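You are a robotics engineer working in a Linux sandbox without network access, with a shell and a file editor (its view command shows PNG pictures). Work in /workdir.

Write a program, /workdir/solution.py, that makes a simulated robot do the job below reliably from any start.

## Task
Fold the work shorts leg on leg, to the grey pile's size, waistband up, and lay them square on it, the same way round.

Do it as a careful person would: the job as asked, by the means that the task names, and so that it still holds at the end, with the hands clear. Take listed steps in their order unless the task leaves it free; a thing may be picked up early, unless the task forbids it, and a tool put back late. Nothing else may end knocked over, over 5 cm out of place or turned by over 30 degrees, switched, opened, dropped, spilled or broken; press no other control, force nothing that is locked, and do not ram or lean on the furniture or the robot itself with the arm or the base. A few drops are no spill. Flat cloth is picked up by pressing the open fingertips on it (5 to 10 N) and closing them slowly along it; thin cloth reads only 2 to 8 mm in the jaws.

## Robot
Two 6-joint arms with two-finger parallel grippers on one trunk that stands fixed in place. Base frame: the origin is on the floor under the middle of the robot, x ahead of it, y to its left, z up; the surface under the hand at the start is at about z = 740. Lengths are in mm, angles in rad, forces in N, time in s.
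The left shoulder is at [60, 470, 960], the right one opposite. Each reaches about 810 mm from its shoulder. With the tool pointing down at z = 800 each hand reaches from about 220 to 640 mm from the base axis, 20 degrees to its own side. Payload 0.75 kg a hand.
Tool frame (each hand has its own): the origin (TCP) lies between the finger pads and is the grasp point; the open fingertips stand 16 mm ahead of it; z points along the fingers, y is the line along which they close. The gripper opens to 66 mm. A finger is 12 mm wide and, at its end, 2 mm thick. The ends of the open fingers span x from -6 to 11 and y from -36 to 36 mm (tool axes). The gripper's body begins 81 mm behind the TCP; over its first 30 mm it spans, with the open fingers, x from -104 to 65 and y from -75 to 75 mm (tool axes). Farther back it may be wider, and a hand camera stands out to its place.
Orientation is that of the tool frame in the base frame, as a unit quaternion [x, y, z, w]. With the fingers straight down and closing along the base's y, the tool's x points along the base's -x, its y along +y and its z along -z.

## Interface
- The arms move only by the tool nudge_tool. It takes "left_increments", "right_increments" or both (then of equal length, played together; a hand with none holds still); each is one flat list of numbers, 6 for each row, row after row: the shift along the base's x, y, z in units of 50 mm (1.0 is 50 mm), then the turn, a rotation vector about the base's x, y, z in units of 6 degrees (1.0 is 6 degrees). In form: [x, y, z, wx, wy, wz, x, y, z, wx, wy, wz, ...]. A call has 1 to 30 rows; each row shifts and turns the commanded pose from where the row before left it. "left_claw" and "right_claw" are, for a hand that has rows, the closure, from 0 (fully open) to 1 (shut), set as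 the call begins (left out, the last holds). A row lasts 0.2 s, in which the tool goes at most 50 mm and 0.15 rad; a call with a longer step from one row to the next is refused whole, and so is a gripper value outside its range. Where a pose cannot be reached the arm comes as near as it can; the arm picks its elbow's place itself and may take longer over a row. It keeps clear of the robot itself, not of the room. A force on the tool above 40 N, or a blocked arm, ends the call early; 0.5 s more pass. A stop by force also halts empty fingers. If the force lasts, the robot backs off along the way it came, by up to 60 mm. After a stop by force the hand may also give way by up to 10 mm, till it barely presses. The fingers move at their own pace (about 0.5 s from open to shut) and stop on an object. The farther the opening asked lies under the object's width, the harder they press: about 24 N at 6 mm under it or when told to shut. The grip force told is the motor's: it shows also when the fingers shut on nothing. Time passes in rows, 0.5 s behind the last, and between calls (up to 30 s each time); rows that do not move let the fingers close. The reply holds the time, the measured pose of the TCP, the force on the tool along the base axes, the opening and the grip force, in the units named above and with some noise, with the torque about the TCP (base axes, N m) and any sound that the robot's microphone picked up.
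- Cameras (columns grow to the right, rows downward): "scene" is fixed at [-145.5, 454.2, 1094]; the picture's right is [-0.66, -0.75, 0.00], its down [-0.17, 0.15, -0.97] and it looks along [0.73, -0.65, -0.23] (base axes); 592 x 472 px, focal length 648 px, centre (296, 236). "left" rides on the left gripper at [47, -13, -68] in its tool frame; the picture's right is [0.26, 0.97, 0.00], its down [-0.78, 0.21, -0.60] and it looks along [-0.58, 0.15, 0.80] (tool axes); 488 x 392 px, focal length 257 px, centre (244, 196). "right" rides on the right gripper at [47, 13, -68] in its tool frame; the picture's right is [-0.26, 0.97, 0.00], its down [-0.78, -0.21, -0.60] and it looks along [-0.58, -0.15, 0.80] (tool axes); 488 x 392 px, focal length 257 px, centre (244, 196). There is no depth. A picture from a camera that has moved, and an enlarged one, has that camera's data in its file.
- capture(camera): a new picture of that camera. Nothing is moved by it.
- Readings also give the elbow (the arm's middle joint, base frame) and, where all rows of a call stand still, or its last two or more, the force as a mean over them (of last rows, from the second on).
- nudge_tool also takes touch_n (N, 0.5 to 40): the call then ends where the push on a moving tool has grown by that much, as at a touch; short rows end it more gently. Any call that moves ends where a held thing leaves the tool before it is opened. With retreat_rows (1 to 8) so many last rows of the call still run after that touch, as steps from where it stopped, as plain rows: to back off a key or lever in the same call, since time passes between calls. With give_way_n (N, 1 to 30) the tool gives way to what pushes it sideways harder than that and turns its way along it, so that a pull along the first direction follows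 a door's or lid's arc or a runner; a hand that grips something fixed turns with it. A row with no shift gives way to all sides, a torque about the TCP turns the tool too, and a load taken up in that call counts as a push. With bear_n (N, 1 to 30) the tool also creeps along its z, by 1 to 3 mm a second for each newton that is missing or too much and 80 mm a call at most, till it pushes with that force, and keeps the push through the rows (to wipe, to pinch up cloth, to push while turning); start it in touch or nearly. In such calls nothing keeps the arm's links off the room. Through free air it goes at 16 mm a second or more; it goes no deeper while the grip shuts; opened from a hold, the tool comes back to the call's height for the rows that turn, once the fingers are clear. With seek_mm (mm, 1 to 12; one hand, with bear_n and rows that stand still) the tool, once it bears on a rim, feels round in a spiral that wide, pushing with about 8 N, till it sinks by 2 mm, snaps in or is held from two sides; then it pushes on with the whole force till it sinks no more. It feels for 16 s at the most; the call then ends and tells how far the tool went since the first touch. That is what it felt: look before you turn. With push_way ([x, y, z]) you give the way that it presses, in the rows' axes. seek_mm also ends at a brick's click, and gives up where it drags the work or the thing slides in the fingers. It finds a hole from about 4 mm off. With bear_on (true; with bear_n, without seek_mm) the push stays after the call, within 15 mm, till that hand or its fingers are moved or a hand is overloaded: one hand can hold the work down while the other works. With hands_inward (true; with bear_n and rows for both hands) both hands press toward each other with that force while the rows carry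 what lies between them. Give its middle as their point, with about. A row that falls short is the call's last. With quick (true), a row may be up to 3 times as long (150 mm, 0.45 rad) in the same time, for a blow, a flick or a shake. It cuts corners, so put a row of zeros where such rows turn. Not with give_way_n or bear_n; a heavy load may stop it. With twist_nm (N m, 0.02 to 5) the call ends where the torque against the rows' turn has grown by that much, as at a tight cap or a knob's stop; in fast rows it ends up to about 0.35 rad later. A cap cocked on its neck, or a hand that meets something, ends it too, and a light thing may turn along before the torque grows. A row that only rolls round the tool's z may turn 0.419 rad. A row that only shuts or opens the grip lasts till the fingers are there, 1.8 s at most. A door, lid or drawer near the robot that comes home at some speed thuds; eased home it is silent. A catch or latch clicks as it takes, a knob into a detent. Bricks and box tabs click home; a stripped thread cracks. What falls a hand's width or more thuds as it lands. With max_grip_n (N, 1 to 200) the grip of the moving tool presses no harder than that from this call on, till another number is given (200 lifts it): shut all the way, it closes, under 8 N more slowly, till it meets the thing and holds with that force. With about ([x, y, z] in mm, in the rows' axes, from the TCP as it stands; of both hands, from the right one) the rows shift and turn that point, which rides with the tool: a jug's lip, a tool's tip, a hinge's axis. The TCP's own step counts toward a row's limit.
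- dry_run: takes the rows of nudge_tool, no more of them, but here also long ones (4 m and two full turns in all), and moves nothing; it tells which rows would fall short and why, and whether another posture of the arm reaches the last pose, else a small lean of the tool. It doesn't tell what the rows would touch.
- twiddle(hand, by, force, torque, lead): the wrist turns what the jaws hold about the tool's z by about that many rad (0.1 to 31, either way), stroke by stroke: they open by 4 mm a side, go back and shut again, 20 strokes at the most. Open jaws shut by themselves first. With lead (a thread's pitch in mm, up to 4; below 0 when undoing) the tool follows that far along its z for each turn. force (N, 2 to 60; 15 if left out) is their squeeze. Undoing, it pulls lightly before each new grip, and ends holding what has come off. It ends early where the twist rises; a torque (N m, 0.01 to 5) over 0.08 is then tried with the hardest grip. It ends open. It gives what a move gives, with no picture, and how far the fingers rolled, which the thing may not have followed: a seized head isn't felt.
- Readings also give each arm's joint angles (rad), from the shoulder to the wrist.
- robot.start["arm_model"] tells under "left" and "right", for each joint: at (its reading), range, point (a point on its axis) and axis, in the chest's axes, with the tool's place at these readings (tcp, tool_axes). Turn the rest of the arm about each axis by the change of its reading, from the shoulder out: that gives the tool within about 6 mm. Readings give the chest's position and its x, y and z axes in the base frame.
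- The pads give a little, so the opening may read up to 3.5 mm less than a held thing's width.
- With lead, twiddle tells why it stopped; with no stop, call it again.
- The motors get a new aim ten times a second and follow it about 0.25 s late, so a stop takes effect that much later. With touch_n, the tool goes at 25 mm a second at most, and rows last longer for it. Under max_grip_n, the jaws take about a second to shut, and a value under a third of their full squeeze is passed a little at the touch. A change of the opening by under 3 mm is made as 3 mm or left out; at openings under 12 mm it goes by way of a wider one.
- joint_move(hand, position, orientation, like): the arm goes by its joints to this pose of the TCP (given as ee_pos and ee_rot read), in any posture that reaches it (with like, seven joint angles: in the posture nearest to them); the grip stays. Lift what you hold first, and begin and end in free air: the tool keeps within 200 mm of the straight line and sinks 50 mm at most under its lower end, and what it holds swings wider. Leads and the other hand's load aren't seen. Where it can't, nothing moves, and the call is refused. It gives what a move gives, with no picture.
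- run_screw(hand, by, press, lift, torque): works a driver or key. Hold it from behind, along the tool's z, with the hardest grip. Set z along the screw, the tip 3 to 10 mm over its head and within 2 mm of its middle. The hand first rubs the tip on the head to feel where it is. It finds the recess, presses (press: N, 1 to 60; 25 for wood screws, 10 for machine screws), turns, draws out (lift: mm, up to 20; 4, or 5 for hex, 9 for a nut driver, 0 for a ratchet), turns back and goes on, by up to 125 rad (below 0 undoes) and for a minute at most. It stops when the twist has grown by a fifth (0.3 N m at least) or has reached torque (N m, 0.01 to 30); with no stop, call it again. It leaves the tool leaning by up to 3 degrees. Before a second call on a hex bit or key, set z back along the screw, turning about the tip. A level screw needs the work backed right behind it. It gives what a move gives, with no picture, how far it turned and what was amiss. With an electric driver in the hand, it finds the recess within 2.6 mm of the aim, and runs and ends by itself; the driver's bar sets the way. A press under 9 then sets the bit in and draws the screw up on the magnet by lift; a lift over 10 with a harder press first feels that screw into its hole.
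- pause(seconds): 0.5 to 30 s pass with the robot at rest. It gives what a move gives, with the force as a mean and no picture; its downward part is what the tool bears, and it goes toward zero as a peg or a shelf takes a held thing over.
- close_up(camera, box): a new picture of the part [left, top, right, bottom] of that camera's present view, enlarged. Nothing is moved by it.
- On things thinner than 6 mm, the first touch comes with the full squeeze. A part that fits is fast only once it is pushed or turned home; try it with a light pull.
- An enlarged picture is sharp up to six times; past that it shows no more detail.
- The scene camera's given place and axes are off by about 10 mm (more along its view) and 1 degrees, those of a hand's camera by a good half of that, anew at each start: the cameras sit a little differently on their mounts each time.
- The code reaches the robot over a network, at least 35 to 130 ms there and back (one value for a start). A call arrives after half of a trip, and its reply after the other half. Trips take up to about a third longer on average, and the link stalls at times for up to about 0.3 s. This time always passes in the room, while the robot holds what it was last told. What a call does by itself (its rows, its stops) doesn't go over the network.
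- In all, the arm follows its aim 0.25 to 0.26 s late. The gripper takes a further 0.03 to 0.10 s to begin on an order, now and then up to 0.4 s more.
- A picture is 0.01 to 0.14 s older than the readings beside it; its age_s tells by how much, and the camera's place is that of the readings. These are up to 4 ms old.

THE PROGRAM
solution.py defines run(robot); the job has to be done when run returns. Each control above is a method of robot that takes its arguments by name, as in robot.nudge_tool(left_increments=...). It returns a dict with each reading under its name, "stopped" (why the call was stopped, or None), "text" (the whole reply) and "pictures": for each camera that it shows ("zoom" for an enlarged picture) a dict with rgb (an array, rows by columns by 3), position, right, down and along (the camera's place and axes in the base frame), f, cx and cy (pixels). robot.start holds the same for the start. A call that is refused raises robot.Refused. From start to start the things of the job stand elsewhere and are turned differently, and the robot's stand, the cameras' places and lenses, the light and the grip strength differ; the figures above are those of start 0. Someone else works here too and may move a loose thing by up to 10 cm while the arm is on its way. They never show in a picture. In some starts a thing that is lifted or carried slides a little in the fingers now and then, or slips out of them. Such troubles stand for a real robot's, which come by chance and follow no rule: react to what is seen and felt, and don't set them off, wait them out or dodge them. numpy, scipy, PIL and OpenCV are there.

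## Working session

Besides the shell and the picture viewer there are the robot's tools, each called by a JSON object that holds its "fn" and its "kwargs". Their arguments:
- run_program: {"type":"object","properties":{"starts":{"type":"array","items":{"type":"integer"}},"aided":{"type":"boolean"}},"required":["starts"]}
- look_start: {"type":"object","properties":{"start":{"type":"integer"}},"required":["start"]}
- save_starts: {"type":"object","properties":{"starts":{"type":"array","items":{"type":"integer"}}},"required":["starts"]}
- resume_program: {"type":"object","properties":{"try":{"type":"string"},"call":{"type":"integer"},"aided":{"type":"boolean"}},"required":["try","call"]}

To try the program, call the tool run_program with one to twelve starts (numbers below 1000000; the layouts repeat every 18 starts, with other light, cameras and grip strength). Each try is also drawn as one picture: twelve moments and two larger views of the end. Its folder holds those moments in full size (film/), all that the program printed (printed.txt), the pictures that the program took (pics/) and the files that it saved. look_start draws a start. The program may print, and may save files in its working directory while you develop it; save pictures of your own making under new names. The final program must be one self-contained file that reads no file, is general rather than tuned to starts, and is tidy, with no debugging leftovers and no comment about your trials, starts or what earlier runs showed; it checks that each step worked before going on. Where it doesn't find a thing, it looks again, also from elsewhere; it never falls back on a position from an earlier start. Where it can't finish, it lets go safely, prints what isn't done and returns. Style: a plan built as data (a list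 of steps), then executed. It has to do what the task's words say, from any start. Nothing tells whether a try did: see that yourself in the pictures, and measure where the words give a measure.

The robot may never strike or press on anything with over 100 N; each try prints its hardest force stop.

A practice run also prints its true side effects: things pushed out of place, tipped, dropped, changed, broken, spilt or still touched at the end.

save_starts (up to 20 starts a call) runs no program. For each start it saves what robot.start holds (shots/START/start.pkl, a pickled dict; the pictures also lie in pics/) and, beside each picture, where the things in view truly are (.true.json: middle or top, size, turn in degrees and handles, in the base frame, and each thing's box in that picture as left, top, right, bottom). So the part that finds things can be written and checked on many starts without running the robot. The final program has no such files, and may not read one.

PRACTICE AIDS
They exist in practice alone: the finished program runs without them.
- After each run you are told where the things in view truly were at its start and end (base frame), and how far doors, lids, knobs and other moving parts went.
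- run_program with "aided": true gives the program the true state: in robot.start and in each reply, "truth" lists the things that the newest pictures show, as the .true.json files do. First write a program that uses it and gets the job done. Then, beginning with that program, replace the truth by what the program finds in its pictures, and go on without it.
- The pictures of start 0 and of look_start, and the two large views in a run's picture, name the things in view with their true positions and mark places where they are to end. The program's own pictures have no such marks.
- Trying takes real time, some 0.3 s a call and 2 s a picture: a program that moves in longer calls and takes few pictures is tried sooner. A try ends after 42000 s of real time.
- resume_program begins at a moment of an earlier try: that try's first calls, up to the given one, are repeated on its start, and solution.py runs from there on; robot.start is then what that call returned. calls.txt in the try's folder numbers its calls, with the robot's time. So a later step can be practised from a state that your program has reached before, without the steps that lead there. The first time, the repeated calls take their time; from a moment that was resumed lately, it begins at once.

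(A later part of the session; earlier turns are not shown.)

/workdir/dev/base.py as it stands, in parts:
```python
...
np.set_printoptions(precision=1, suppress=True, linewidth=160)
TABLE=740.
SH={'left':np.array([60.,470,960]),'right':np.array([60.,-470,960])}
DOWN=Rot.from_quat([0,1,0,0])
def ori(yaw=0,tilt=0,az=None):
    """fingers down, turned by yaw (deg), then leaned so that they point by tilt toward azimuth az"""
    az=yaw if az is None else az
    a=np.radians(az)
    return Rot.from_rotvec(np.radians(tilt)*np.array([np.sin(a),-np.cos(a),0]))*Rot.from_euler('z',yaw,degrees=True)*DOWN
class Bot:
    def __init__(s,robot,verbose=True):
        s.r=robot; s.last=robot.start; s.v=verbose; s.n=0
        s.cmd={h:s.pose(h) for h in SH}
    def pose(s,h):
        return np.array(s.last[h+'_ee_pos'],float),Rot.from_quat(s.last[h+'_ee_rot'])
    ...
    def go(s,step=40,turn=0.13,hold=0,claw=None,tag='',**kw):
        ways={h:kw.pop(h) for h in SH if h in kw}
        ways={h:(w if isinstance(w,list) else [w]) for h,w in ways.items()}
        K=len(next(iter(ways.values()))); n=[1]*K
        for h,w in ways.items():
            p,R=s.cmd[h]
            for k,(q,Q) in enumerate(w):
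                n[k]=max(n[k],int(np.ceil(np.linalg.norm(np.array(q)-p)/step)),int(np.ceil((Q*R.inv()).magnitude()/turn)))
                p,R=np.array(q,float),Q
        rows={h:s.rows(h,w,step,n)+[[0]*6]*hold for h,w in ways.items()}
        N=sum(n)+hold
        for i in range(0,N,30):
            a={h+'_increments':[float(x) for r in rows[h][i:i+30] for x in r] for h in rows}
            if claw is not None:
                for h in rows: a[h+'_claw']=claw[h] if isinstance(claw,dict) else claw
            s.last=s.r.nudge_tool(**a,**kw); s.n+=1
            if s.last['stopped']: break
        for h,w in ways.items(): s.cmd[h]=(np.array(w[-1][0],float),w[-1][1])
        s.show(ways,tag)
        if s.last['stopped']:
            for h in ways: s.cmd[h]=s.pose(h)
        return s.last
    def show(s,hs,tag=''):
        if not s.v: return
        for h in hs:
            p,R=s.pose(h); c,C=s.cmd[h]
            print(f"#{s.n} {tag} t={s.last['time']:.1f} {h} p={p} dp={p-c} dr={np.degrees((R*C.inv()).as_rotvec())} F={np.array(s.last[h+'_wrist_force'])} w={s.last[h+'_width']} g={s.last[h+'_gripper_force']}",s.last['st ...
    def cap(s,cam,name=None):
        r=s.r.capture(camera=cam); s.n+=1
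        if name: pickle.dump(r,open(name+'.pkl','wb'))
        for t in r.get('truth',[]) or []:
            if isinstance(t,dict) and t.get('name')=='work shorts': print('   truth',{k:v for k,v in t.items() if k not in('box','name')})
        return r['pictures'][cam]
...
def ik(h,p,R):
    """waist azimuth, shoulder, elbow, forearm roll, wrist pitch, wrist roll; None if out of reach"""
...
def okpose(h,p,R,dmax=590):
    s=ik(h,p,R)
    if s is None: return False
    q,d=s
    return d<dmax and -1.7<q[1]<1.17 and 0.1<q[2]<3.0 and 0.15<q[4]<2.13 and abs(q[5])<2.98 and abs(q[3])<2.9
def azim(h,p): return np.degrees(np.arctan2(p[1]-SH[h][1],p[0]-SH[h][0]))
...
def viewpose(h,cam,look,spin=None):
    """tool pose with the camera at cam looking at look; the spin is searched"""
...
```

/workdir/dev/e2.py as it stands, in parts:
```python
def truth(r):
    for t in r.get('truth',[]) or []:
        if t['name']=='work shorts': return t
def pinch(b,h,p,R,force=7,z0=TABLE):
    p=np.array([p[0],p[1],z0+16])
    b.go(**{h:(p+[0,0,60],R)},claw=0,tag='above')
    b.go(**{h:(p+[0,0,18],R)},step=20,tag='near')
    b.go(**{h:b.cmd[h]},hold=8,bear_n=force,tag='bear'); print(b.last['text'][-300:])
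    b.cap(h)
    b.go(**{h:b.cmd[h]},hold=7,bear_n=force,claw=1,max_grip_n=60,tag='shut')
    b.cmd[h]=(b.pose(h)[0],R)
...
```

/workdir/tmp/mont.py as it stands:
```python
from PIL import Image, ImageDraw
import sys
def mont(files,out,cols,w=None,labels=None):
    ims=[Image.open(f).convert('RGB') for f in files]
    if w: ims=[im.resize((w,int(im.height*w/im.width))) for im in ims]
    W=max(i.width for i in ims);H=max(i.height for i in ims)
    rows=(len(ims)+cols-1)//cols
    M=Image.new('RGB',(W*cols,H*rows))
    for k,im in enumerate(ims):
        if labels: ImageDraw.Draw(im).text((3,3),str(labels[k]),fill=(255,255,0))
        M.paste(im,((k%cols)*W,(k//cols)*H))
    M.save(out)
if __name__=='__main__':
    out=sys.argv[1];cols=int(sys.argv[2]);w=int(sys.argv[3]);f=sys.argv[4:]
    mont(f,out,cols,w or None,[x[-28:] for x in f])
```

View /workdir/tmp/m1.png

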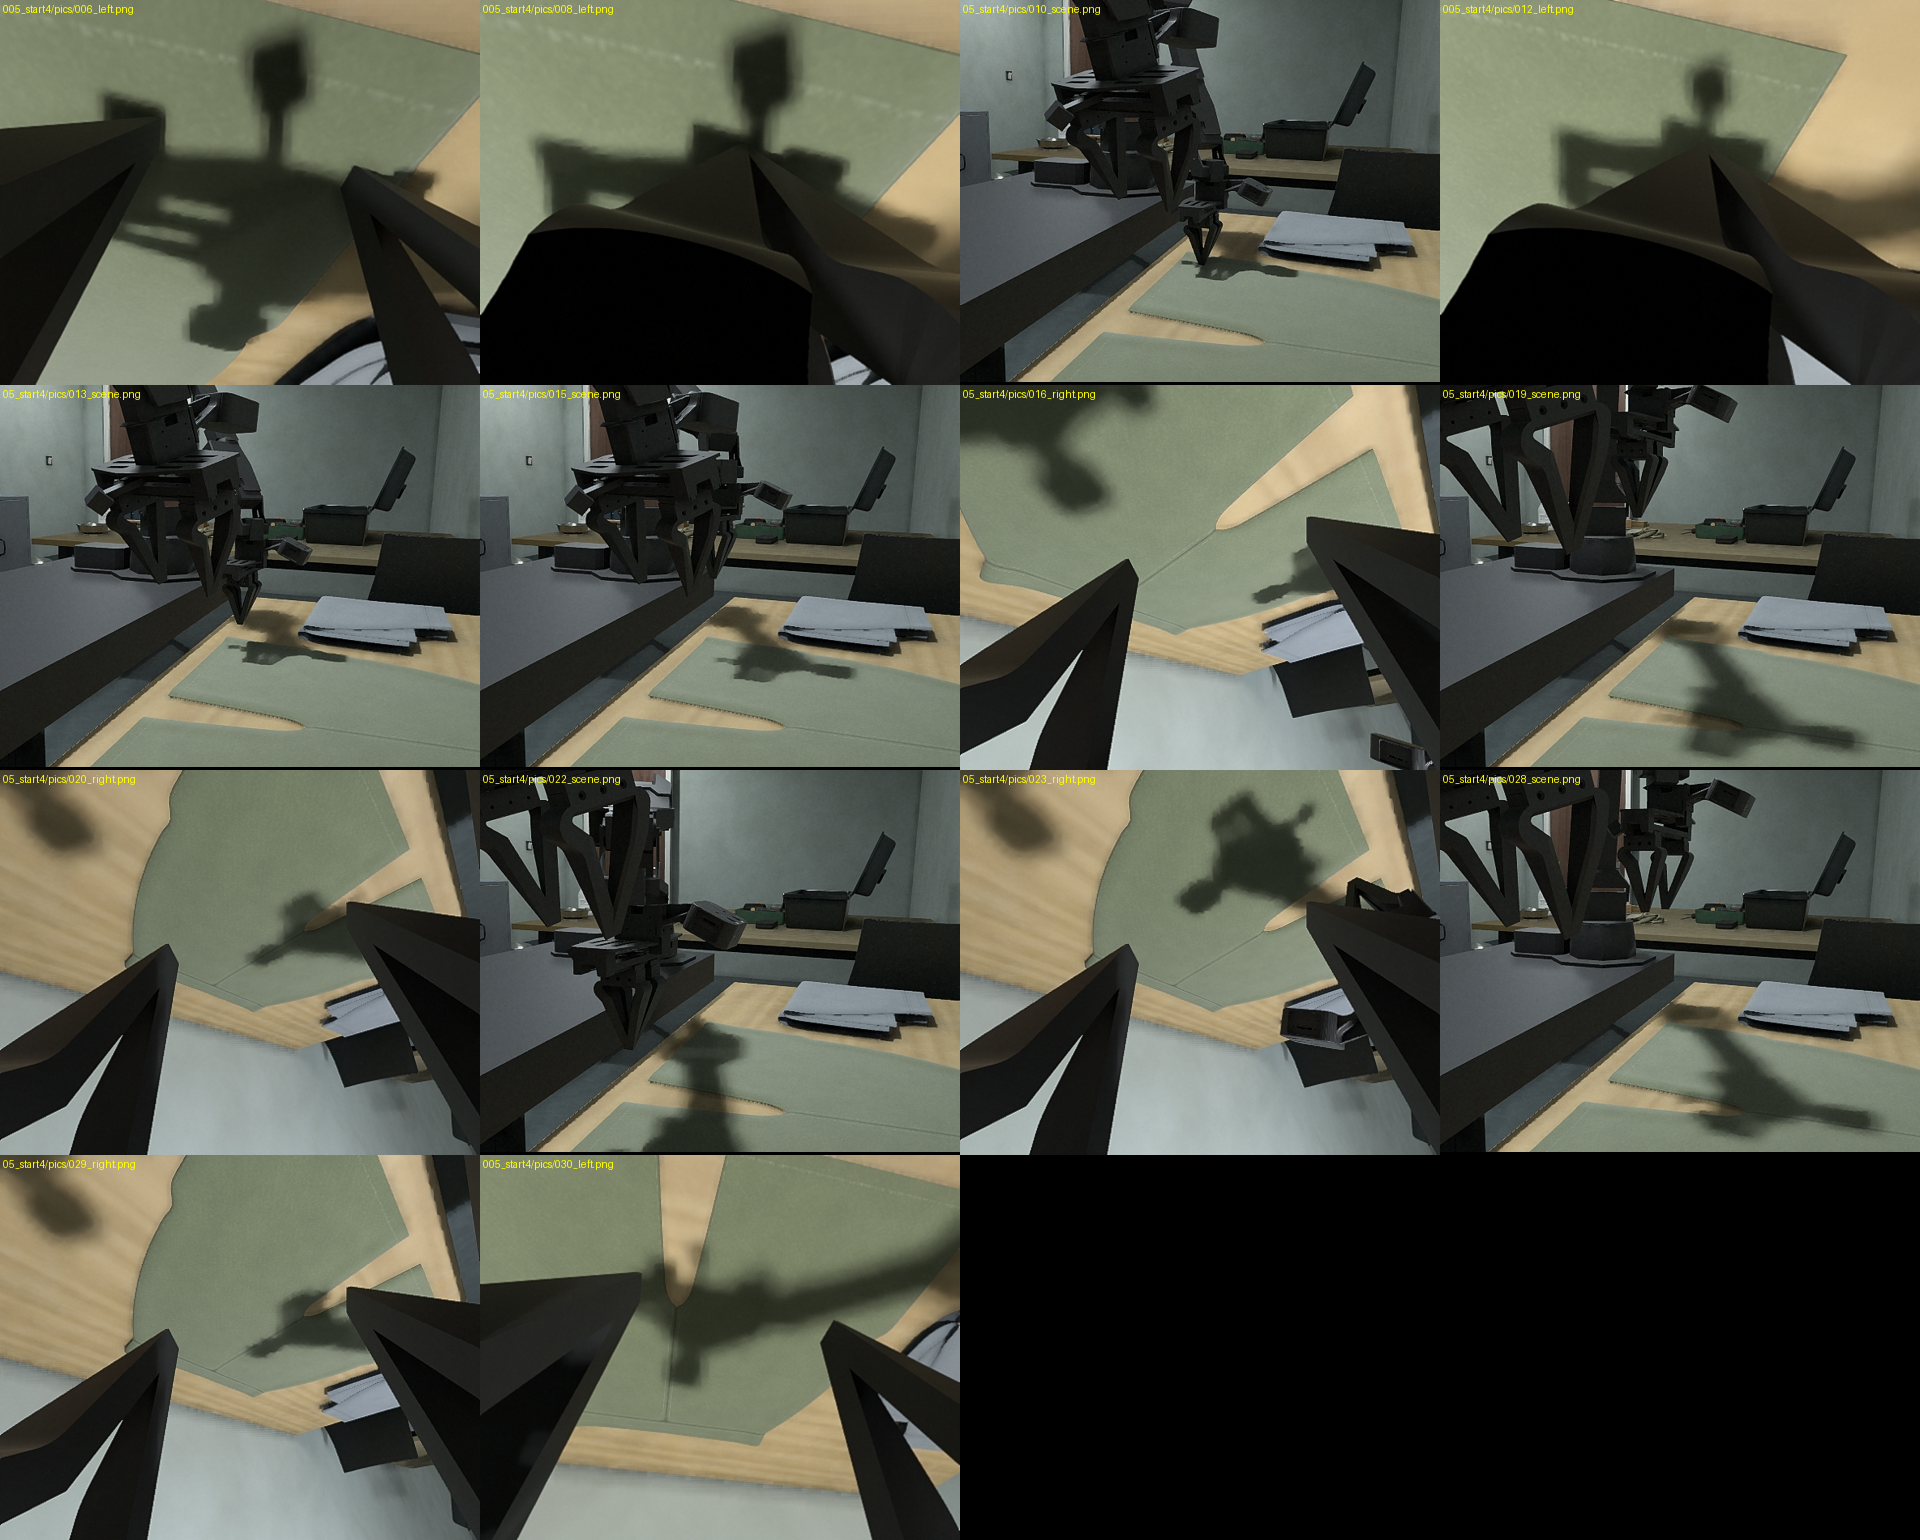

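```bash
cd /workdir; python3 - <<'E'
s=open('dev/e2.py').read()
s=s.replace("""    b.go(**{h:(p+[0,0,18],R)},step=20,tag='near')
    b.go(**{h:b.cmd[h]},hold=8,bear_n=force,tag='bear'); print(b.last['text'][-300:])
""","""    b.go(**{h:(p+[0,0,5],R)},step=20,tag='near')
    b.go(**{h:b.cmd[h]},hold=14,bear_n=force,tag='bear')
""")
open('dev/e2.py','w').write(s)
s=open('dev/base.py').read()
s=s.replace("""        for t in r.get('truth',[]) or []:
            if isinstance(t,dict) and t.get('name')=='work shorts': print('   truth',{k:v for k,v in t.items() if k not in('box','name')})
""","""        for t in r.get('truth',[]) or []:
            if t.get('name')=='work shorts':
                m='   truth %s c=%s neck=%s top=%s open=%s %s'%(np.array(t['own_corners']).astype(int).tolist(),t['centre'],t['neck'],t['top_z'],t['lies_open'],{k:v for k,v in t.items() if k not in('box','name','own_corners','centre','neck','top_z','lies_open','corners')})
                if s.lastcap!=s.n-1: print(m)
        s.lastcap=s.n
""").replace("s.v=verbose; s.n=0","s.v=verbose; s.n=0; s.lastcap=-5")
open('dev/base.py','w').write(s)
E
cat dev/base.py dev/e2.py > solution.py
cat > tmp/last.sh <<'E'
#!/bin/bash
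# usage: last.sh cols width [grep pattern] [run index from end]
cd /workdir; d=$(ls -d runs/* | tail -${4:-1} | head -1); echo $d; cut -c1-200 $d/printed.txt | tail -${N:-60}; python3 tmp/mont.py tmp/m1.png ${1:-4} ${2:-400} $(ls $d/pics/*.png | grep -v 000_ | grep -E "${3:-png}")
E
chmod +x tmp/last.sh
```

```text
(no output)
```

{"fn": "run_program", "kwargs": {"starts": [4], "aided": true}}

```text
start 4: the program ran to its end; ended at 28 s after 27 calls; force stops 0; side effects: none; picture: runs/006_start4/film.png
truly, at the start (base frame, mm): work shorts middle [473.0, 50.0, 743.0], its own corners (two of the hem, then the upper outer ends) [[235.0, -267.0, 746.0], [235.0, 367.0, 746.0], [715.0, 248.0, 747.0], [714.0, -145.0, 750.0]], the middle of its top edge [715.0, 50.0, 743.0], 100% lying open; folded shorts middle [501.0, 531.0, 764.0], turned -90.0 degrees; folded shorts middle [495.0, 536.0, 748.0], turned -92.0 degrees; scrap tray middle [330.0, -370.0, 756.0], turned -90.0 degrees
truly, at the end (base frame, mm): work shorts middle [445.0, -25.0, 747.0], its own corners (two of the hem, then the upper outer ends) [[233.0, -262.0, 743.0], [227.0, -80.0, 756.0], [535.0, 207.0, 749.0], [706.0, -119.0, 749.0]], the middle of its top edge [682.0, 77.0, 742.0], 64% lying open
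] dp=[ 0.3 -1.9 -4.1] dr=[-0.6  1.7  0.3] F=[ 4.   3.6 -0.4] w=65.9 g=0.0 
#2 above t=4.1 left p=[282.1 311.4 823.2] dp=[2.1 1.4 7.2] dr=[-0.2 -0.6  0.1] F=[0.1 0.  0.6] w=65.9 g=0.1 
#3 near t=5.3 left p=[280.3 309.9 768.9] dp=[ 0.3 -0.1  7.9] dr=[-0.2 -0.7  0.1] F=[ 0.4 -0.6  1.3] w=65.9 g=0.1 
#4 bear t=8.8 left p=[280.  310.2 758.9] dp=[ 0.   0.2 -2.1] dr=[-0.2 -0.7  0.1] F=[1.1 0.1 7.7] w=65.9 g=0.0 
   truth [[235, -268, 744], [236, 367, 749], [715, 249, 745], [714, -146, 749]] c=[473.0, 50.0, 742.0] neck=[715.0, 50.0, 743.0] top=756.0 open=1.0 {}
#6 shut t=12.5 left p=[280.9 309.1 758.8] dp=[ 0.9 -0.9 -2.2] dr=[-0.7 -1.  -0.1] F=[ 0.3 -0.3  8. ] w=8.1 g=21.5 
   truth [[237, -267, 745], [236, 334, 755], [713, 250, 745], [710, -142, 749]] c=[471.0, 53.0, 743.0] neck=[711.0, 53.0, 742.0] top=762.0 open=1.0 {}
#9 lift t=14.0 left p=[274.7 313.2 801.2] dp=[-6.2  4.1 -7.6] dr=[0.2 0.2 0. ] F=[ 0.3 -1.  -2.4] w=3.8 g=10.2 
   truth [[240, -265, 745], [225, 331, 765], [700, 263, 745], [703, -131, 749]] c=[463.0, 62.0, 746.0] neck=[701.0, 65.0, 742.0] top=809.0 open=0.97 {}
#12 lift t=15.7 left p=[276.4 256.  889.5] dp=[ -3.6   6.  -10.5] dr=[0.6 0.5 0.1] F=[ 0.8 -0.4 -3.2] w=3.8 g=10.4 
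   truth [[240, -266, 744], [225, 259, 849], [679, 270, 746], [705, -124, 749]] c=[459.0, 55.0, 758.0] neck=[698.0, 72.0, 743.0] top=897.0 open=0.91 {}
#15  t=17.2 right p=[ 331.1 -247.6 1000. ] dp=[1.1 2.4 0. ] dr=[0.2 1.3 0. ] F=[ 2.6  2.3 -0.1] w=65.9 g=0.0 
#16 lift t=19.4 left p=[279.2  84.2 993.4] dp=[-0.8  4.2 -6.6] dr=[ 0.3 -0.3  0. ] F=[-1.   3.1 -2.7] w=3.8 g=10.5 
   truth [[240, -266, 744], [228, 88, 952], [561, 231, 746], [705, -119, 749]] c=[446.0, 10.0, 781.0] neck=[685.0, 76.0, 742.0] top=998.0 open=0.69 {}
#19 lift t=21.8 left p=[279.4 -54.3 851.5] dp=[-0.6  5.7 -8.5] dr=[ 0.5 -0.3  0. ] F=[-2.2  7.   1.1] w=3.8 g=11.0 
   truth [[240, -266, 744], [227, -45, 811], [556, 228, 748], [705, -119, 749]] c=[444.0, -11.0, 752.0] neck=[685.0, 76.0, 742.0] top=857.0 open=0.68 {}
#22 lift t=23.5 left p=[ 281.8 -124.   774.9] dp=[ 1.8  6.  -5.1] dr=[ 0.2 -0.4  0.6] F=[0.6 0.3 1.7] w=4.1 g=10.3 
#23  t=25.2 left p=[ 278.5 -125.3  773.1] dp=[-1.5  4.7 -6.9] dr=[ 0.2 -0.5  0.1] F=[-1.5  3.4  2.3] w=65.9 g=0.1 
#24  t=27.4 left p=[298.2  97.6 984.8] dp=[ -1.8  -2.4 -15.2] dr=[0.5 0.  0. ] F=[ 2.5 -3.6 -0.8] w=65.9 g=0.2 
   truth [[233, -262, 743], [227, -80, 756], [535, 207, 749], [706, -119, 749]] c=[445.0, -25.0, 747.0] neck=[682.0, 77.0, 742.0] top=781.0 open=0.64 {}
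```

```bash
cd /workdir; tmp/last.sh 4 400
```

```text
runs/006_start4
#1  t=2.4 right p=[ 330.3 -101.9  945.9] dp=[ 0.3 -1.9 -4.1] dr=[-0.6  1.7  0.3] F=[ 4.   3.6 -0.4] w=65.9 g=0.0 
#2 above t=4.1 left p=[282.1 311.4 823.2] dp=[2.1 1.4 7.2] dr=[-0.2 -0.6  0.1] F=[0.1 0.  0.6] w=65.9 g=0.1 
#3 near t=5.3 left p=[280.3 309.9 768.9] dp=[ 0.3 -0.1  7.9] dr=[-0.2 -0.7  0.1] F=[ 0.4 -0.6  1.3] w=65.9 g=0.1 
#4 bear t=8.8 left p=[280.  310.2 758.9] dp=[ 0.   0.2 -2.1] dr=[-0.2 -0.7  0.1] F=[1.1 0.1 7.7] w=65.9 g=0.0 
   truth [[235, -268, 744], [236, 367, 749], [715, 249, 745], [714, -146, 749]] c=[473.0, 50.0, 742.0] neck=[715.0, 50.0, 743.0] top=756.0 open=1.0 {}
#6 shut t=12.5 left p=[280.9 309.1 758.8] dp=[ 0.9 -0.9 -2.2] dr=[-0.7 -1.  -0.1] F=[ 0.3 -0.3  8. ] w=8.1 g=21.5 
   truth [[237, -267, 745], [236, 334, 755], [713, 250, 745], [710, -142, 749]] c=[471.0, 53.0, 743.0] neck=[711.0, 53.0, 742.0] top=762.0 open=1.0 {}
#9 lift t=14.0 left p=[274.7 313.2 801.2] dp=[-6.2  4.1 -7.6] dr=[0.2 0.2 0. ] F=[ 0.3 -1.  -2.4] w=3.8 g=10.2 
   truth [[240, -265, 745], [225, 331, 765], [700, 263, 745], [703, -131, 749]] c=[463.0, 62.0, 746.0] neck=[701.0, 65.0, 742.0] top=809.0 open=0.97 {}
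#12 lift t=15.7 left p=[276.4 256.  889.5] dp=[ -3.6   6.  -10.5] dr=[0.6 0.5 0.1] F=[ 0.8 -0.4 -3.2] w=3.8 g=10.4 
   truth [[240, -266, 744], [225, 259, 849], [679, 270, 746], [705, -124, 749]] c=[459.0, 55.0, 758.0] neck=[698.0, 72.0, 743.0] top=897.0 open=0.91 {}
#15  t=17.2 right p=[ 331.1 -247.6 1000. ] dp=[1.1 2.4 0. ] dr=[0.2 1.3 0. ] F=[ 2.6  2.3 -0.1] w=65.9 g=0.0 
#16 lift t=19.4 left p=[279.2  84.2 993.4] dp=[-0.8  4.2 -6.6] dr=[ 0.3 -0.3  0. ] F=[-1.   3.1 -2.7] w=3.8 g=10.5 
   truth [[240, -266, 744], [228, 88, 952], [561, 231, 746], [705, -119, 749]] c=[446.0, 10.0, 781.0] neck=[685.0, 76.0, 742.0] top=998.0 open=0.69 {}
#19 lift t=21.8 left p=[279.4 -54.3 851.5] dp=[-0.6  5.7 -8.5] dr=[ 0.5 -0.3  0. ] F=[-2.2  7.   1.1] w=3.8 g=11.0 
   truth [[240, -266, 744], [227, -45, 811], [556, 228, 748], [705, -119, 749]] c=[444.0, -11.0, 752.0] neck=[685.0, 76.0, 742.0] top=857.0 open=0.68 {}
#22 lift t=23.5 left p=[ 281.8 -124.   774.9] dp=[ 1.8  6.  -5.1] dr=[ 0.2 -0.4  0.6] F=[0.6 0.3 1.7] w=4.1 g=10.3 
#23  t=25.2 left p=[ 278.5 -125.3  773.1] dp=[-1.5  4.7 -6.9] dr=[ 0.2 -0.5  0.1] F=[-1.5  3.4  2.3] w=65.9 g=0.1 
#24  t=27.4 left p=[298.2  97.6 984.8] dp=[ -1.8  -2.4 -15.2] dr=[0.5 0.  0. ] F=[ 2.5 -3.6 -0.8] w=65.9 g=0.2 
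   truth [[233, -262, 743], [227, -80, 756], [535, 207, 749], [706, -119, 749]] c=[445.0, -25.0, 747.0] neck=[682.0, 77.0, 742.0] top=781.0 open=0.64 {}
```

View /workdir/tmp/m1.png

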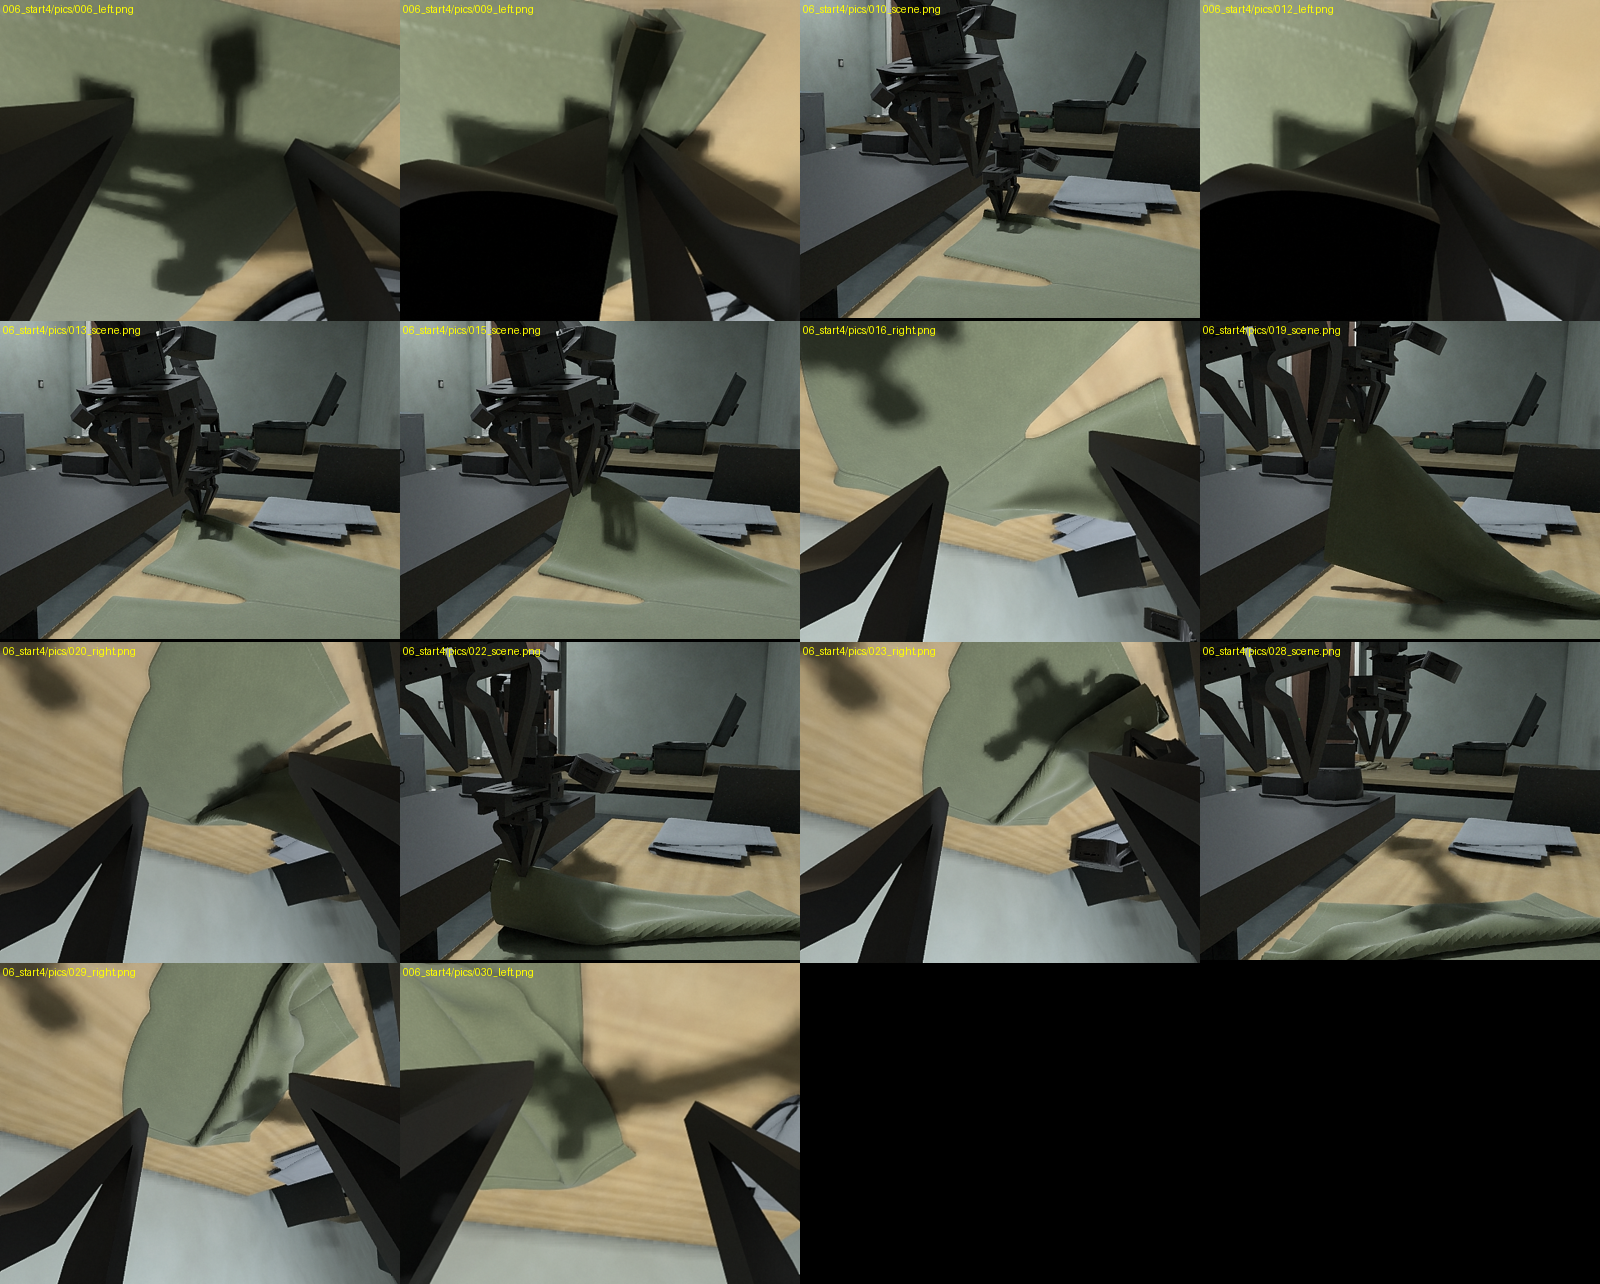

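```bash
cd /workdir; which gcc cc g++ clang tcc; python3 -c "import numba" ; python3 -c "import mujoco"; pip list 2>/dev/null | head -30
python3 - <<'E'
s=open('dev/base.py').read()
s=s.replace("TABLE=740.","""TABLE=740.
_LOG=[]
def log(*a):
    with open('log.txt','a') as f: print(*a,file=f)""").replace("""            print(f"#{s.n}""","""            log(f"#{s.n}""").replace("if s.lastcap!=s.n-1: print(m)","if s.lastcap!=s.n-1: log(m)")
s+='''
def truth(r,name='work shorts'):
    for t in r.get('truth',[]) or []:
        if t['name']==name: return t
def grip_ori(h,p,yaw,dmax=580,lift=0):
    """least lean about the closing axis that reaches p"""
    for t in range(0,56,2):
        for sg in (1,-1):
            R=ori(yaw,sg*t)
            if okpose(h,p,R,dmax): return R
def lean_ori(h,p,yaw,dmax=580):
    for t in range(0,86,2):
        R=ori(yaw,t,azim(h,p))
        if okpose(h,p,R,dmax): return R
def pinch(b,h,p,R,force=7,z0=TABLE,grip=60):
    p=np.array([p[0],p[1],z0+3.])-R.apply([0,0,16])
    b.go(**{h:(p+[0,0,70],R)},claw=0,tag='above')
    b.go(**{h:(p+[0,0,5],R)},step=20,tag='near')
    b.go(**{h:b.cmd[h]},hold=11,bear_n=force,push_way=[0,0,-1],tag='bear')
    b.go(**{h:b.cmd[h]},hold=5,bear_n=force,push_way=[0,0,-1],claw=1,max_grip_n=grip,tag='shut')
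    b.cmd[h]=(b.pose(h)[0],R)
def look(b,h,cam,at,prefer=None):
    c=viewpose(h,np.array(cam,float),at)
    q0=ik(h,*b.cmd[h])[0]
    sp,p,R,_=min(c,key=lambda e:np.abs(e[3][0]-q0).sum() if prefer is None else abs((e[0]-prefer+180)%360-180))
    jmove(b,h,p,R)
def jmove(b,h,p,R):
    q=ik(h,p,R)[0]; s=-1 if h=='left' else 1
    b.last=b.r.joint_move(hand=h,position=[float(x) for x in p],orientation=[float(x) for x in R.as_quat()],like=[float(x) for x in (s*q[0],q[1],0,q[2],s*q[3],q[4],s*q[5])]); b.n+=1
    b.cmd[h]=(np.array(p,float),R); b.show([h],'jm')
def startno(robot,starts):
    return min(starts,key=lambda i:np.abs(np.array(LEFT0[i])-robot.start['left_ee_pos']).sum())
'''
import pickle
s+='LEFT0='+repr({i:pickle.load(open(f'shots/{i}/start.pkl','rb'))['left_ee_pos'] for i in range(18)})+'\n'
open('dev/base.py','w').write(s)
E
cat > dev/e3.py <<'E'
def run(robot):
    b=Bot(robot); k=startno(robot,[10,13,15]); u={10:215,13:260,15:320}[k]
    look(b,'right',[420,-520,1150],[420,0,820])
    x=185+u
    R=grip_ori('left',[x,0,756],0)
    pinch(b,'left',[x,0],R)
    p=b.cmd['left'][0]
    b.cap('left')
    b.go(left=(p+[0,0,150],R),step=25,tag='lift')
    b.cap('right'); b.cap('scene')
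    b.go(left=([x,30,1080],ori(0,20)),step=25,tag='lift',hold=2)
    b.cap('right'); b.cap('scene')
    b.go(left=[([x,0,1030],ori(0,20)),([x,100,930],ori(0,10)),([x,200,840],ori(0,0)),([x,270,775],ori(0,0))],step=25,tag='lay')
    b.cap('right'); b.cap('scene')
    b.go(left=b.cmd['left'],claw=0.5,hold=2)
    b.go(left=[([x,310,850],ori()),([400,350,1000],ori())])
    look(b,'left',[400,150,1250],[400,150,740],prefer=150)
    b.go(left=b.cmd['left'],claw=0,hold=1)
    b.cap('right');b.cap('left')
E
cat dev/base.py dev/e3.py > solution.py
cat > tmp/last.sh <<'E'
#!/bin/bash
# usage: last.sh nruns cols width [grep pattern]
cd /workdir; f=""; for d in $(ls -d runs/* | tail -${1:-1}); do echo $d; cut -c1-170 $d/log.txt | grep -E "${G:-.}" | tail -${N:-40}; f="$f $(ls $d/pics/*.png | grep -v 000_ | grep -E "${4:-png}")"; done; python3 tmp/mont.py tmp/m1.png ${2:-4} ${3:-400} $f; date
E
```

```text
which: no gcc in (/usr/local/sbin:/usr/local/bin:/usr/sbin:/usr/bin:/sbin:/bin)
which: no cc in (/usr/local/sbin:/usr/local/bin:/usr/sbin:/usr/bin:/sbin:/bin)
which: no g++ in (/usr/local/sbin:/usr/local/bin:/usr/sbin:/usr/bin:/sbin:/bin)
which: no clang in (/usr/local/sbin:/usr/local/bin:/usr/sbin:/usr/bin:/sbin:/bin)
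which: no tcc in (/usr/local/sbin:/usr/local/bin:/usr/sbin:/usr/bin:/sbin:/bin)
Traceback (most recent call last):
  File "<string>", line 1, in <module>
    import numba
ModuleNotFoundError: No module named 'numba'
```

{"fn": "run_program", "kwargs": {"starts": [10,13,15], "aided": true}}

```text
start 10: the program ran to its end; ended at 29 s after 21 calls; force stops 0; side effects: none; picture: runs/007_start10/film.png
truly, at the start (base frame, mm): work shorts middle [423.0, 0.0, 743.0], its own corners (two of the hem, then the upper outer ends) [[185.0, -317.0, 746.0], [185.0, 317.0, 746.0], [665.0, 198.0, 747.0], [664.0, -195.0, 750.0]], the middle of its top edge [665.0, 0.0, 743.0], 100% lying open; scrap tray middle [280.0, -420.0, 756.0], turned -90.0 degrees
truly, at the end (base frame, mm): work shorts middle [400.0, 117.0, 763.0], its own corners (two of the hem, then the upper outer ends) [[294.0, -43.0, 745.0], [272.0, 174.0, 742.0], [480.0, 169.0, 744.0], [516.0, -20.0, 760.0]], the middle of its top edge [442.0, 56.0, 754.0], 27% lying open; scrap tray middle [280.0, -420.0, 756.0], turned -90.0 degrees

start 13: the program ran to its end; ended at 25 s after 21 calls; force stops 0; side effects: none; picture: runs/007_start13/film.png
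truly, at the start (base frame, mm): work shorts middle [423.0, 0.0, 743.0], its own corners (two of the hem, then the upper outer ends) [[185.0, -317.0, 746.0], [185.0, 317.0, 746.0], [665.0, 198.0, 747.0], [664.0, -195.0, 750.0]], the middle of its top edge [665.0, 0.0, 743.0], 100% lying open; scrap tray middle [280.0, -420.0, 756.0], turned -90.0 degrees; folded shorts middle [336.0, 491.0, 764.0], turned -88.0 degrees
truly, at the end (base frame, mm): work shorts middle [423.0, 9.0, 763.0], its own corners (two of the hem, then the upper outer ends) [[259.0, -116.0, 756.0], [241.0, 109.0, 752.0], [577.0, 107.0, 754.0], [536.0, -95.0, 761.0]], the middle of its top edge [495.0, -38.0, 760.0], 32% lying open; scrap tray middle [280.0, -420.0, 756.0], turned -90.0 degrees

start 15: the program ran to its end; ended at 24 s after 21 calls; force stops 0; side effects: none; picture: runs/007_start15/film.png
truly, at the start (base frame, mm): work shorts middle [423.0, 0.0, 743.0], its own corners (two of the hem, then the upper outer ends) [[185.0, -317.0, 746.0], [185.0, 317.0, 746.0], [665.0, 198.0, 747.0], [664.0, -195.0, 750.0]], the middle of its top edge [665.0, 0.0, 743.0], 100% lying open; scrap tray middle [280.0, -420.0, 756.0], turned -90.0 degrees; folded shorts middle [427.0, 501.0, 764.0], turned -84.0 degrees
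truly, at the end (base frame, mm): work shorts middle [456.0, 18.0, 761.0], its own corners (two of the hem, then the upper outer ends) [[308.0, -219.0, 746.0], [273.0, 241.0, 746.0], [615.0, 41.0, 744.0], [541.0, 24.0, 742.0]], the middle of its top edge [529.0, -19.0, 743.0], 49% lying open; scrap tray middle [280.0, -420.0, 756.0], turned -90.0 degrees
```

```bash
cd /workdir; G="truth|shut|jm" tmp/last.sh 3 9 220
```

```text
runs/007_start10
#1 jm t=2.4 right p=[ 423.2 -449.3 1096. ] dp=[  4.   -0.7 -10.4] dr=[-0.1  1.7 -0. ] F=[ 3.7 -1.1 -0.9] w=65.9 g=0.1 
#5 shut t=12.1 left p=[397.5  -1.6 758.5] dp=[-1.9 -1.6 -5.5] dr=[-1.1 -0.6  0.1] F=[ 2.6 -5.7  8.5] w=9.6 g=19.3 
   truth [[190, -303, 744], [192, 294, 749], [652, 195, 747], [656, -195, 749]] c=[422.0, -3.0, 743.0] neck=[665.0, 0.0, 742.0] top=757.0 open=0.97 {}
   truth [[169, -229, 746], [176, 238, 752], [626, 184, 755], [628, -176, 755]] c=[416.0, 3.0, 764.0] neck=[620.0, 4.0, 744.0] top=877.0 open=0.79 {}
   truth [[272, -38, 743], [268, 107, 742], [477, 137, 752], [488, -81, 747]] c=[403.0, 31.0, 851.0] neck=[414.0, 28.0, 795.0] top=1049.0 open=0.18 {}
   truth [[296, -43, 746], [272, 174, 742], [479, 170, 743], [516, -15, 763]] c=[400.0, 120.0, 763.0] neck=[442.0, 58.0, 757.0] top=801.0 open=0.26 {}
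#18 jm t=27.7 left p=[ 402.3  147.5 1148.2] dp=[  1.7  -1.  -18.1] dr=[1.7 1.6 0.1] F=[-0.5  0.  -1.7] w=33.3 g=0.1 
   truth [[294, -43, 745], [272, 174, 742], [480, 169, 744], [516, -20, 760]] c=[400.0, 117.0, 763.0] neck=[442.0, 56.0, 754.0] top=803.0 open=0.27 {}
runs/007_start13
#1 jm t=2.4 right p=[ 420.2 -448.3 1103.3] dp=[ 1.   0.3 -3.1] dr=[-0.6  0.4 -0. ] F=[0.1 1.2 0.5] w=65.9 g=0.0 
#5 shut t=12.1 left p=[443.8   1.  755.3] dp=[ 2.7  1.  -8.2] dr=[-0.8 -1.1 -0.4] F=[-1.2  1.   9.4] w=8.1 g=23.6 
   truth [[192, -310, 744], [199, 299, 749], [653, 190, 747], [657, -194, 749]] c=[425.0, -6.0, 743.0] neck=[665.0, -4.0, 742.0] top=762.0 open=0.96 {}
   truth [[188, -246, 755], [190, 247, 755], [642, 165, 771], [632, -155, 772]] c=[424.0, 0.0, 762.0] neck=[616.0, -4.0, 744.0] top=875.0 open=0.81 {}
   truth [[260, -115, 756], [241, 111, 753], [568, 110, 783], [532, -105, 782]] c=[434.0, 7.0, 820.0] neck=[486.0, -51.0, 814.0] top=1020.0 open=0.32 {}
   truth [[260, -116, 756], [241, 110, 752], [574, 101, 754], [538, -103, 759]] c=[437.0, -2.0, 793.0] neck=[489.0, -45.0, 767.0] top=977.0 open=0.32 {}
#18 jm t=23.1 left p=[ 403.   144.9 1153.3] dp=[  2.4  -3.6 -13. ] dr=[ 1.5  1.3 -0.4] F=[ 2.4 -3.   2.5] w=32.9 g=0.1 
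   truth [[259, -116, 756], [241, 109, 752], [577, 107, 754], [536, -95, 761]] c=[423.0, 9.0, 763.0] neck=[495.0, -38.0, 760.0] top=832.0 open=0.32 {}
runs/007_start15
#1 jm t=2.4 right p=[ 422.6 -449.6 1095.7] dp=[  3.4  -1.  -10.7] dr=[-0.   1.7  0.1] F=[ 5.2 -0.8 -0.9] w=66.1 g=0.2 
#5 shut t=12.1 left p=[496.   -1.1 759.9] dp=[-0.1 -1.1 -1.4] dr=[-0.8 -1.2 -1.1] F=[-0.5  0.1  9.3] w=3.0 g=24.4 
   truth [[196, -309, 746], [194, 309, 746], [659, 191, 746], [659, -186, 750]] c=[428.0, 1.0, 743.0] neck=[663.0, 2.0, 742.0] top=757.0 open=0.98 {}
   truth [[219, -282, 746], [210, 290, 747], [661, 126, 746], [659, -95, 750]] c=[434.0, 7.0, 763.0] neck=[642.0, -17.0, 797.0] top=868.0 open=0.84 {}
   truth [[303, -224, 747], [272, 244, 747], [609, 43, 741], [545, 22, 741]] c=[453.0, 22.0, 804.0] neck=[500.0, -9.0, 821.0] top=966.0 open=0.51 {}
   truth [[308, -219, 747], [274, 241, 746], [605, 42, 741], [541, 24, 742]] c=[454.0, 19.0, 796.0] neck=[497.0, -19.0, 811.0] top=955.0 open=0.49 {}
#18 jm t=22.6 left p=[ 403.8  145.2 1153.5] dp=[  3.2  -3.3 -12.8] dr=[ 1.6  1.2 -0.1] F=[ 3.  -2.7  2.4] w=33.1 g=0.0 
   truth [[308, -219, 746], [273, 241, 746], [615, 41, 744], [541, 24, 742]] c=[456.0, 18.0, 761.0] neck=[529.0, -19.0, 743.0] top=864.0 open=0.49 {}
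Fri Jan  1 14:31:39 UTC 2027
```

View /workdir/tmp/m1.png

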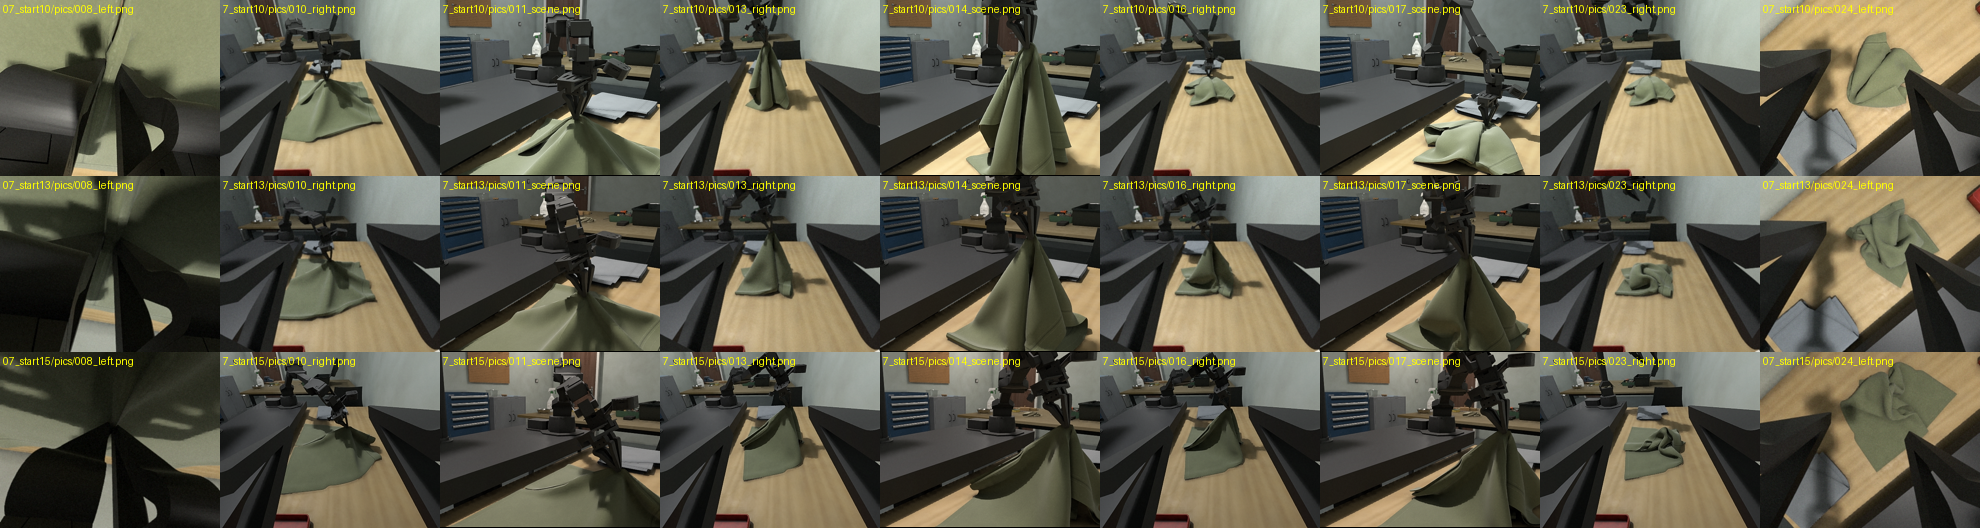

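```bash
cd /workdir
python3 - <<'E'
s=open('dev/base.py').read()
s=s.replace("""            if s.last['stopped']: break
""","""            bad=[l for l in s.last['text'].split('\\n') if 'short' in l and 'shorts' not in l or 'out of reach' in l]
            if bad: log('   SHORT',bad); s.last['stopped']=s.last['stopped'] or 'short'
            if s.last['stopped']: break
""")
s+='''
def lean(R,tilt,az):
    a=np.radians(az); return Rot.from_rotvec(np.radians(tilt)*np.array([np.sin(a),-np.cos(a),0]))*R
def reach(h,p,R,dmax=578):
    """R, leaned away from the shoulder no more than needed"""
    for t in range(0,86,2):
        Q=lean(R,t,azim(h,p)); s=ik(h,p,Q)
        if s is not None and s[1]<dmax and s[0][4]<2.08: return np.array(p,float),Q
    log('UNREACHABLE',h,p); return np.array(p,float),Q
def tr(b,cam='scene'):
    r=b.r.capture(camera=cam); b.n+=1; t=truth(r)
    log('   truth %s neck=%s top=%s open=%s'%(np.array(t['own_corners']).astype(int).tolist(),t['neck'],t['top_z'],t['lies_open']))
    return np.array(t['own_corners']),np.array(t['neck'])
def unit(v): return np.array(v,float)/np.linalg.norm(v)
def dirv(a): return np.array([np.cos(np.radians(a)),np.sin(np.radians(a)),0.])
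def ang(v): return np.degrees(np.arctan2(v[1],v[0]))
'''
open('dev/base.py','w').write(s)
E
cat > dev/e4.py <<'E'
def run(robot):
    b=Bot(robot); k=startno(robot,[10,13,15]); u={10:120,13:50,15:170}[k]
    b.go(left=([380,350,1000],ori(-40,0)))
    x=185+u
    R=ori(0,0)
    if k==13:
        pinch(b,'right',[x+30,0],R); b.cap('right')
        b.go(right=(b.cmd['right'][0]+[0,0,25],R),claw=0)
    pinch(b,'right',[x,0],R)
    b.cap('right')
    p=b.cmd['right'][0]
    b.go(right=[(p+[0,0,60],R),reach('right',[190,40,900],R),reach('right',[120+u*0.8,70,1000],R)],step=25,tag='pull')
    c,neck=tr(b); b.cap('left')
    d=unit((neck-b.pose('right')[0])*[1,1,0]); g=neck-25*d
    for yaw in range(int(ang(d)),-70,-5):
        RL=grip_ori('left',[g[0],g[1],754],yaw)
        if RL is not None and RL.apply([0,0,1])[2]<-0.8: break
    log('left grip',g,yaw,RL.apply([0,0,1]))
    pinch(b,'left',g,RL); b.cap('left')
    L=480-25-u-5
    pl=b.cmd['left'][0]; pr=b.cmd['right'][0]
    a0=ang(pl-pr)
    W=[]
    def both(c,a,dz=0,tilt=0):
        h=np.sqrt(L*L-dz*dz)/2*dirv(a)+[0,0,dz/2]
        return reach('left',np.array(c)+h,lean(ori(a),tilt,0)),reach('right',np.array(c)-h,lean(ori(a),tilt,0))
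    W=[both([350,50,930],5,-150),both([370,30,1030],25),both([420,0,1070],60),both([500,0,1070],90)]
    b.go(left=[w[0] for w in W],right=[w[1] for w in W],step=25,hold=3,tag='lift')
    tr(b)
    W=[both([580,0,1020],90),both([560,0,990],90,0,10),both([450,0,890],90,0,25),both([320,0,775],90,0,40)]
    b.go(left=[w[0] for w in W],right=[w[1] for w in W],step=20,hold=1,tag='lay')
    tr(b)
    b.go(left=b.cmd['left'],right=b.cmd['right'],claw=0.7,hold=2)
    b.go(left=(b.cmd['left'][0]+[-40,0,60],b.cmd['left'][1]),right=(b.cmd['right'][0]+[-40,0,60],b.cmd['right'][1]),step=20)
    b.go(left=([350,300,1000],ori(60)),right=([350,-350,1000],ori(60)),claw=0)
    look(b,'left',[400,120,1250],[430,0,740],prefer=90)
    b.cap('left'); tr(b)
E
cat dev/base.py dev/e4.py > solution.py
```

```text
(no output)
```

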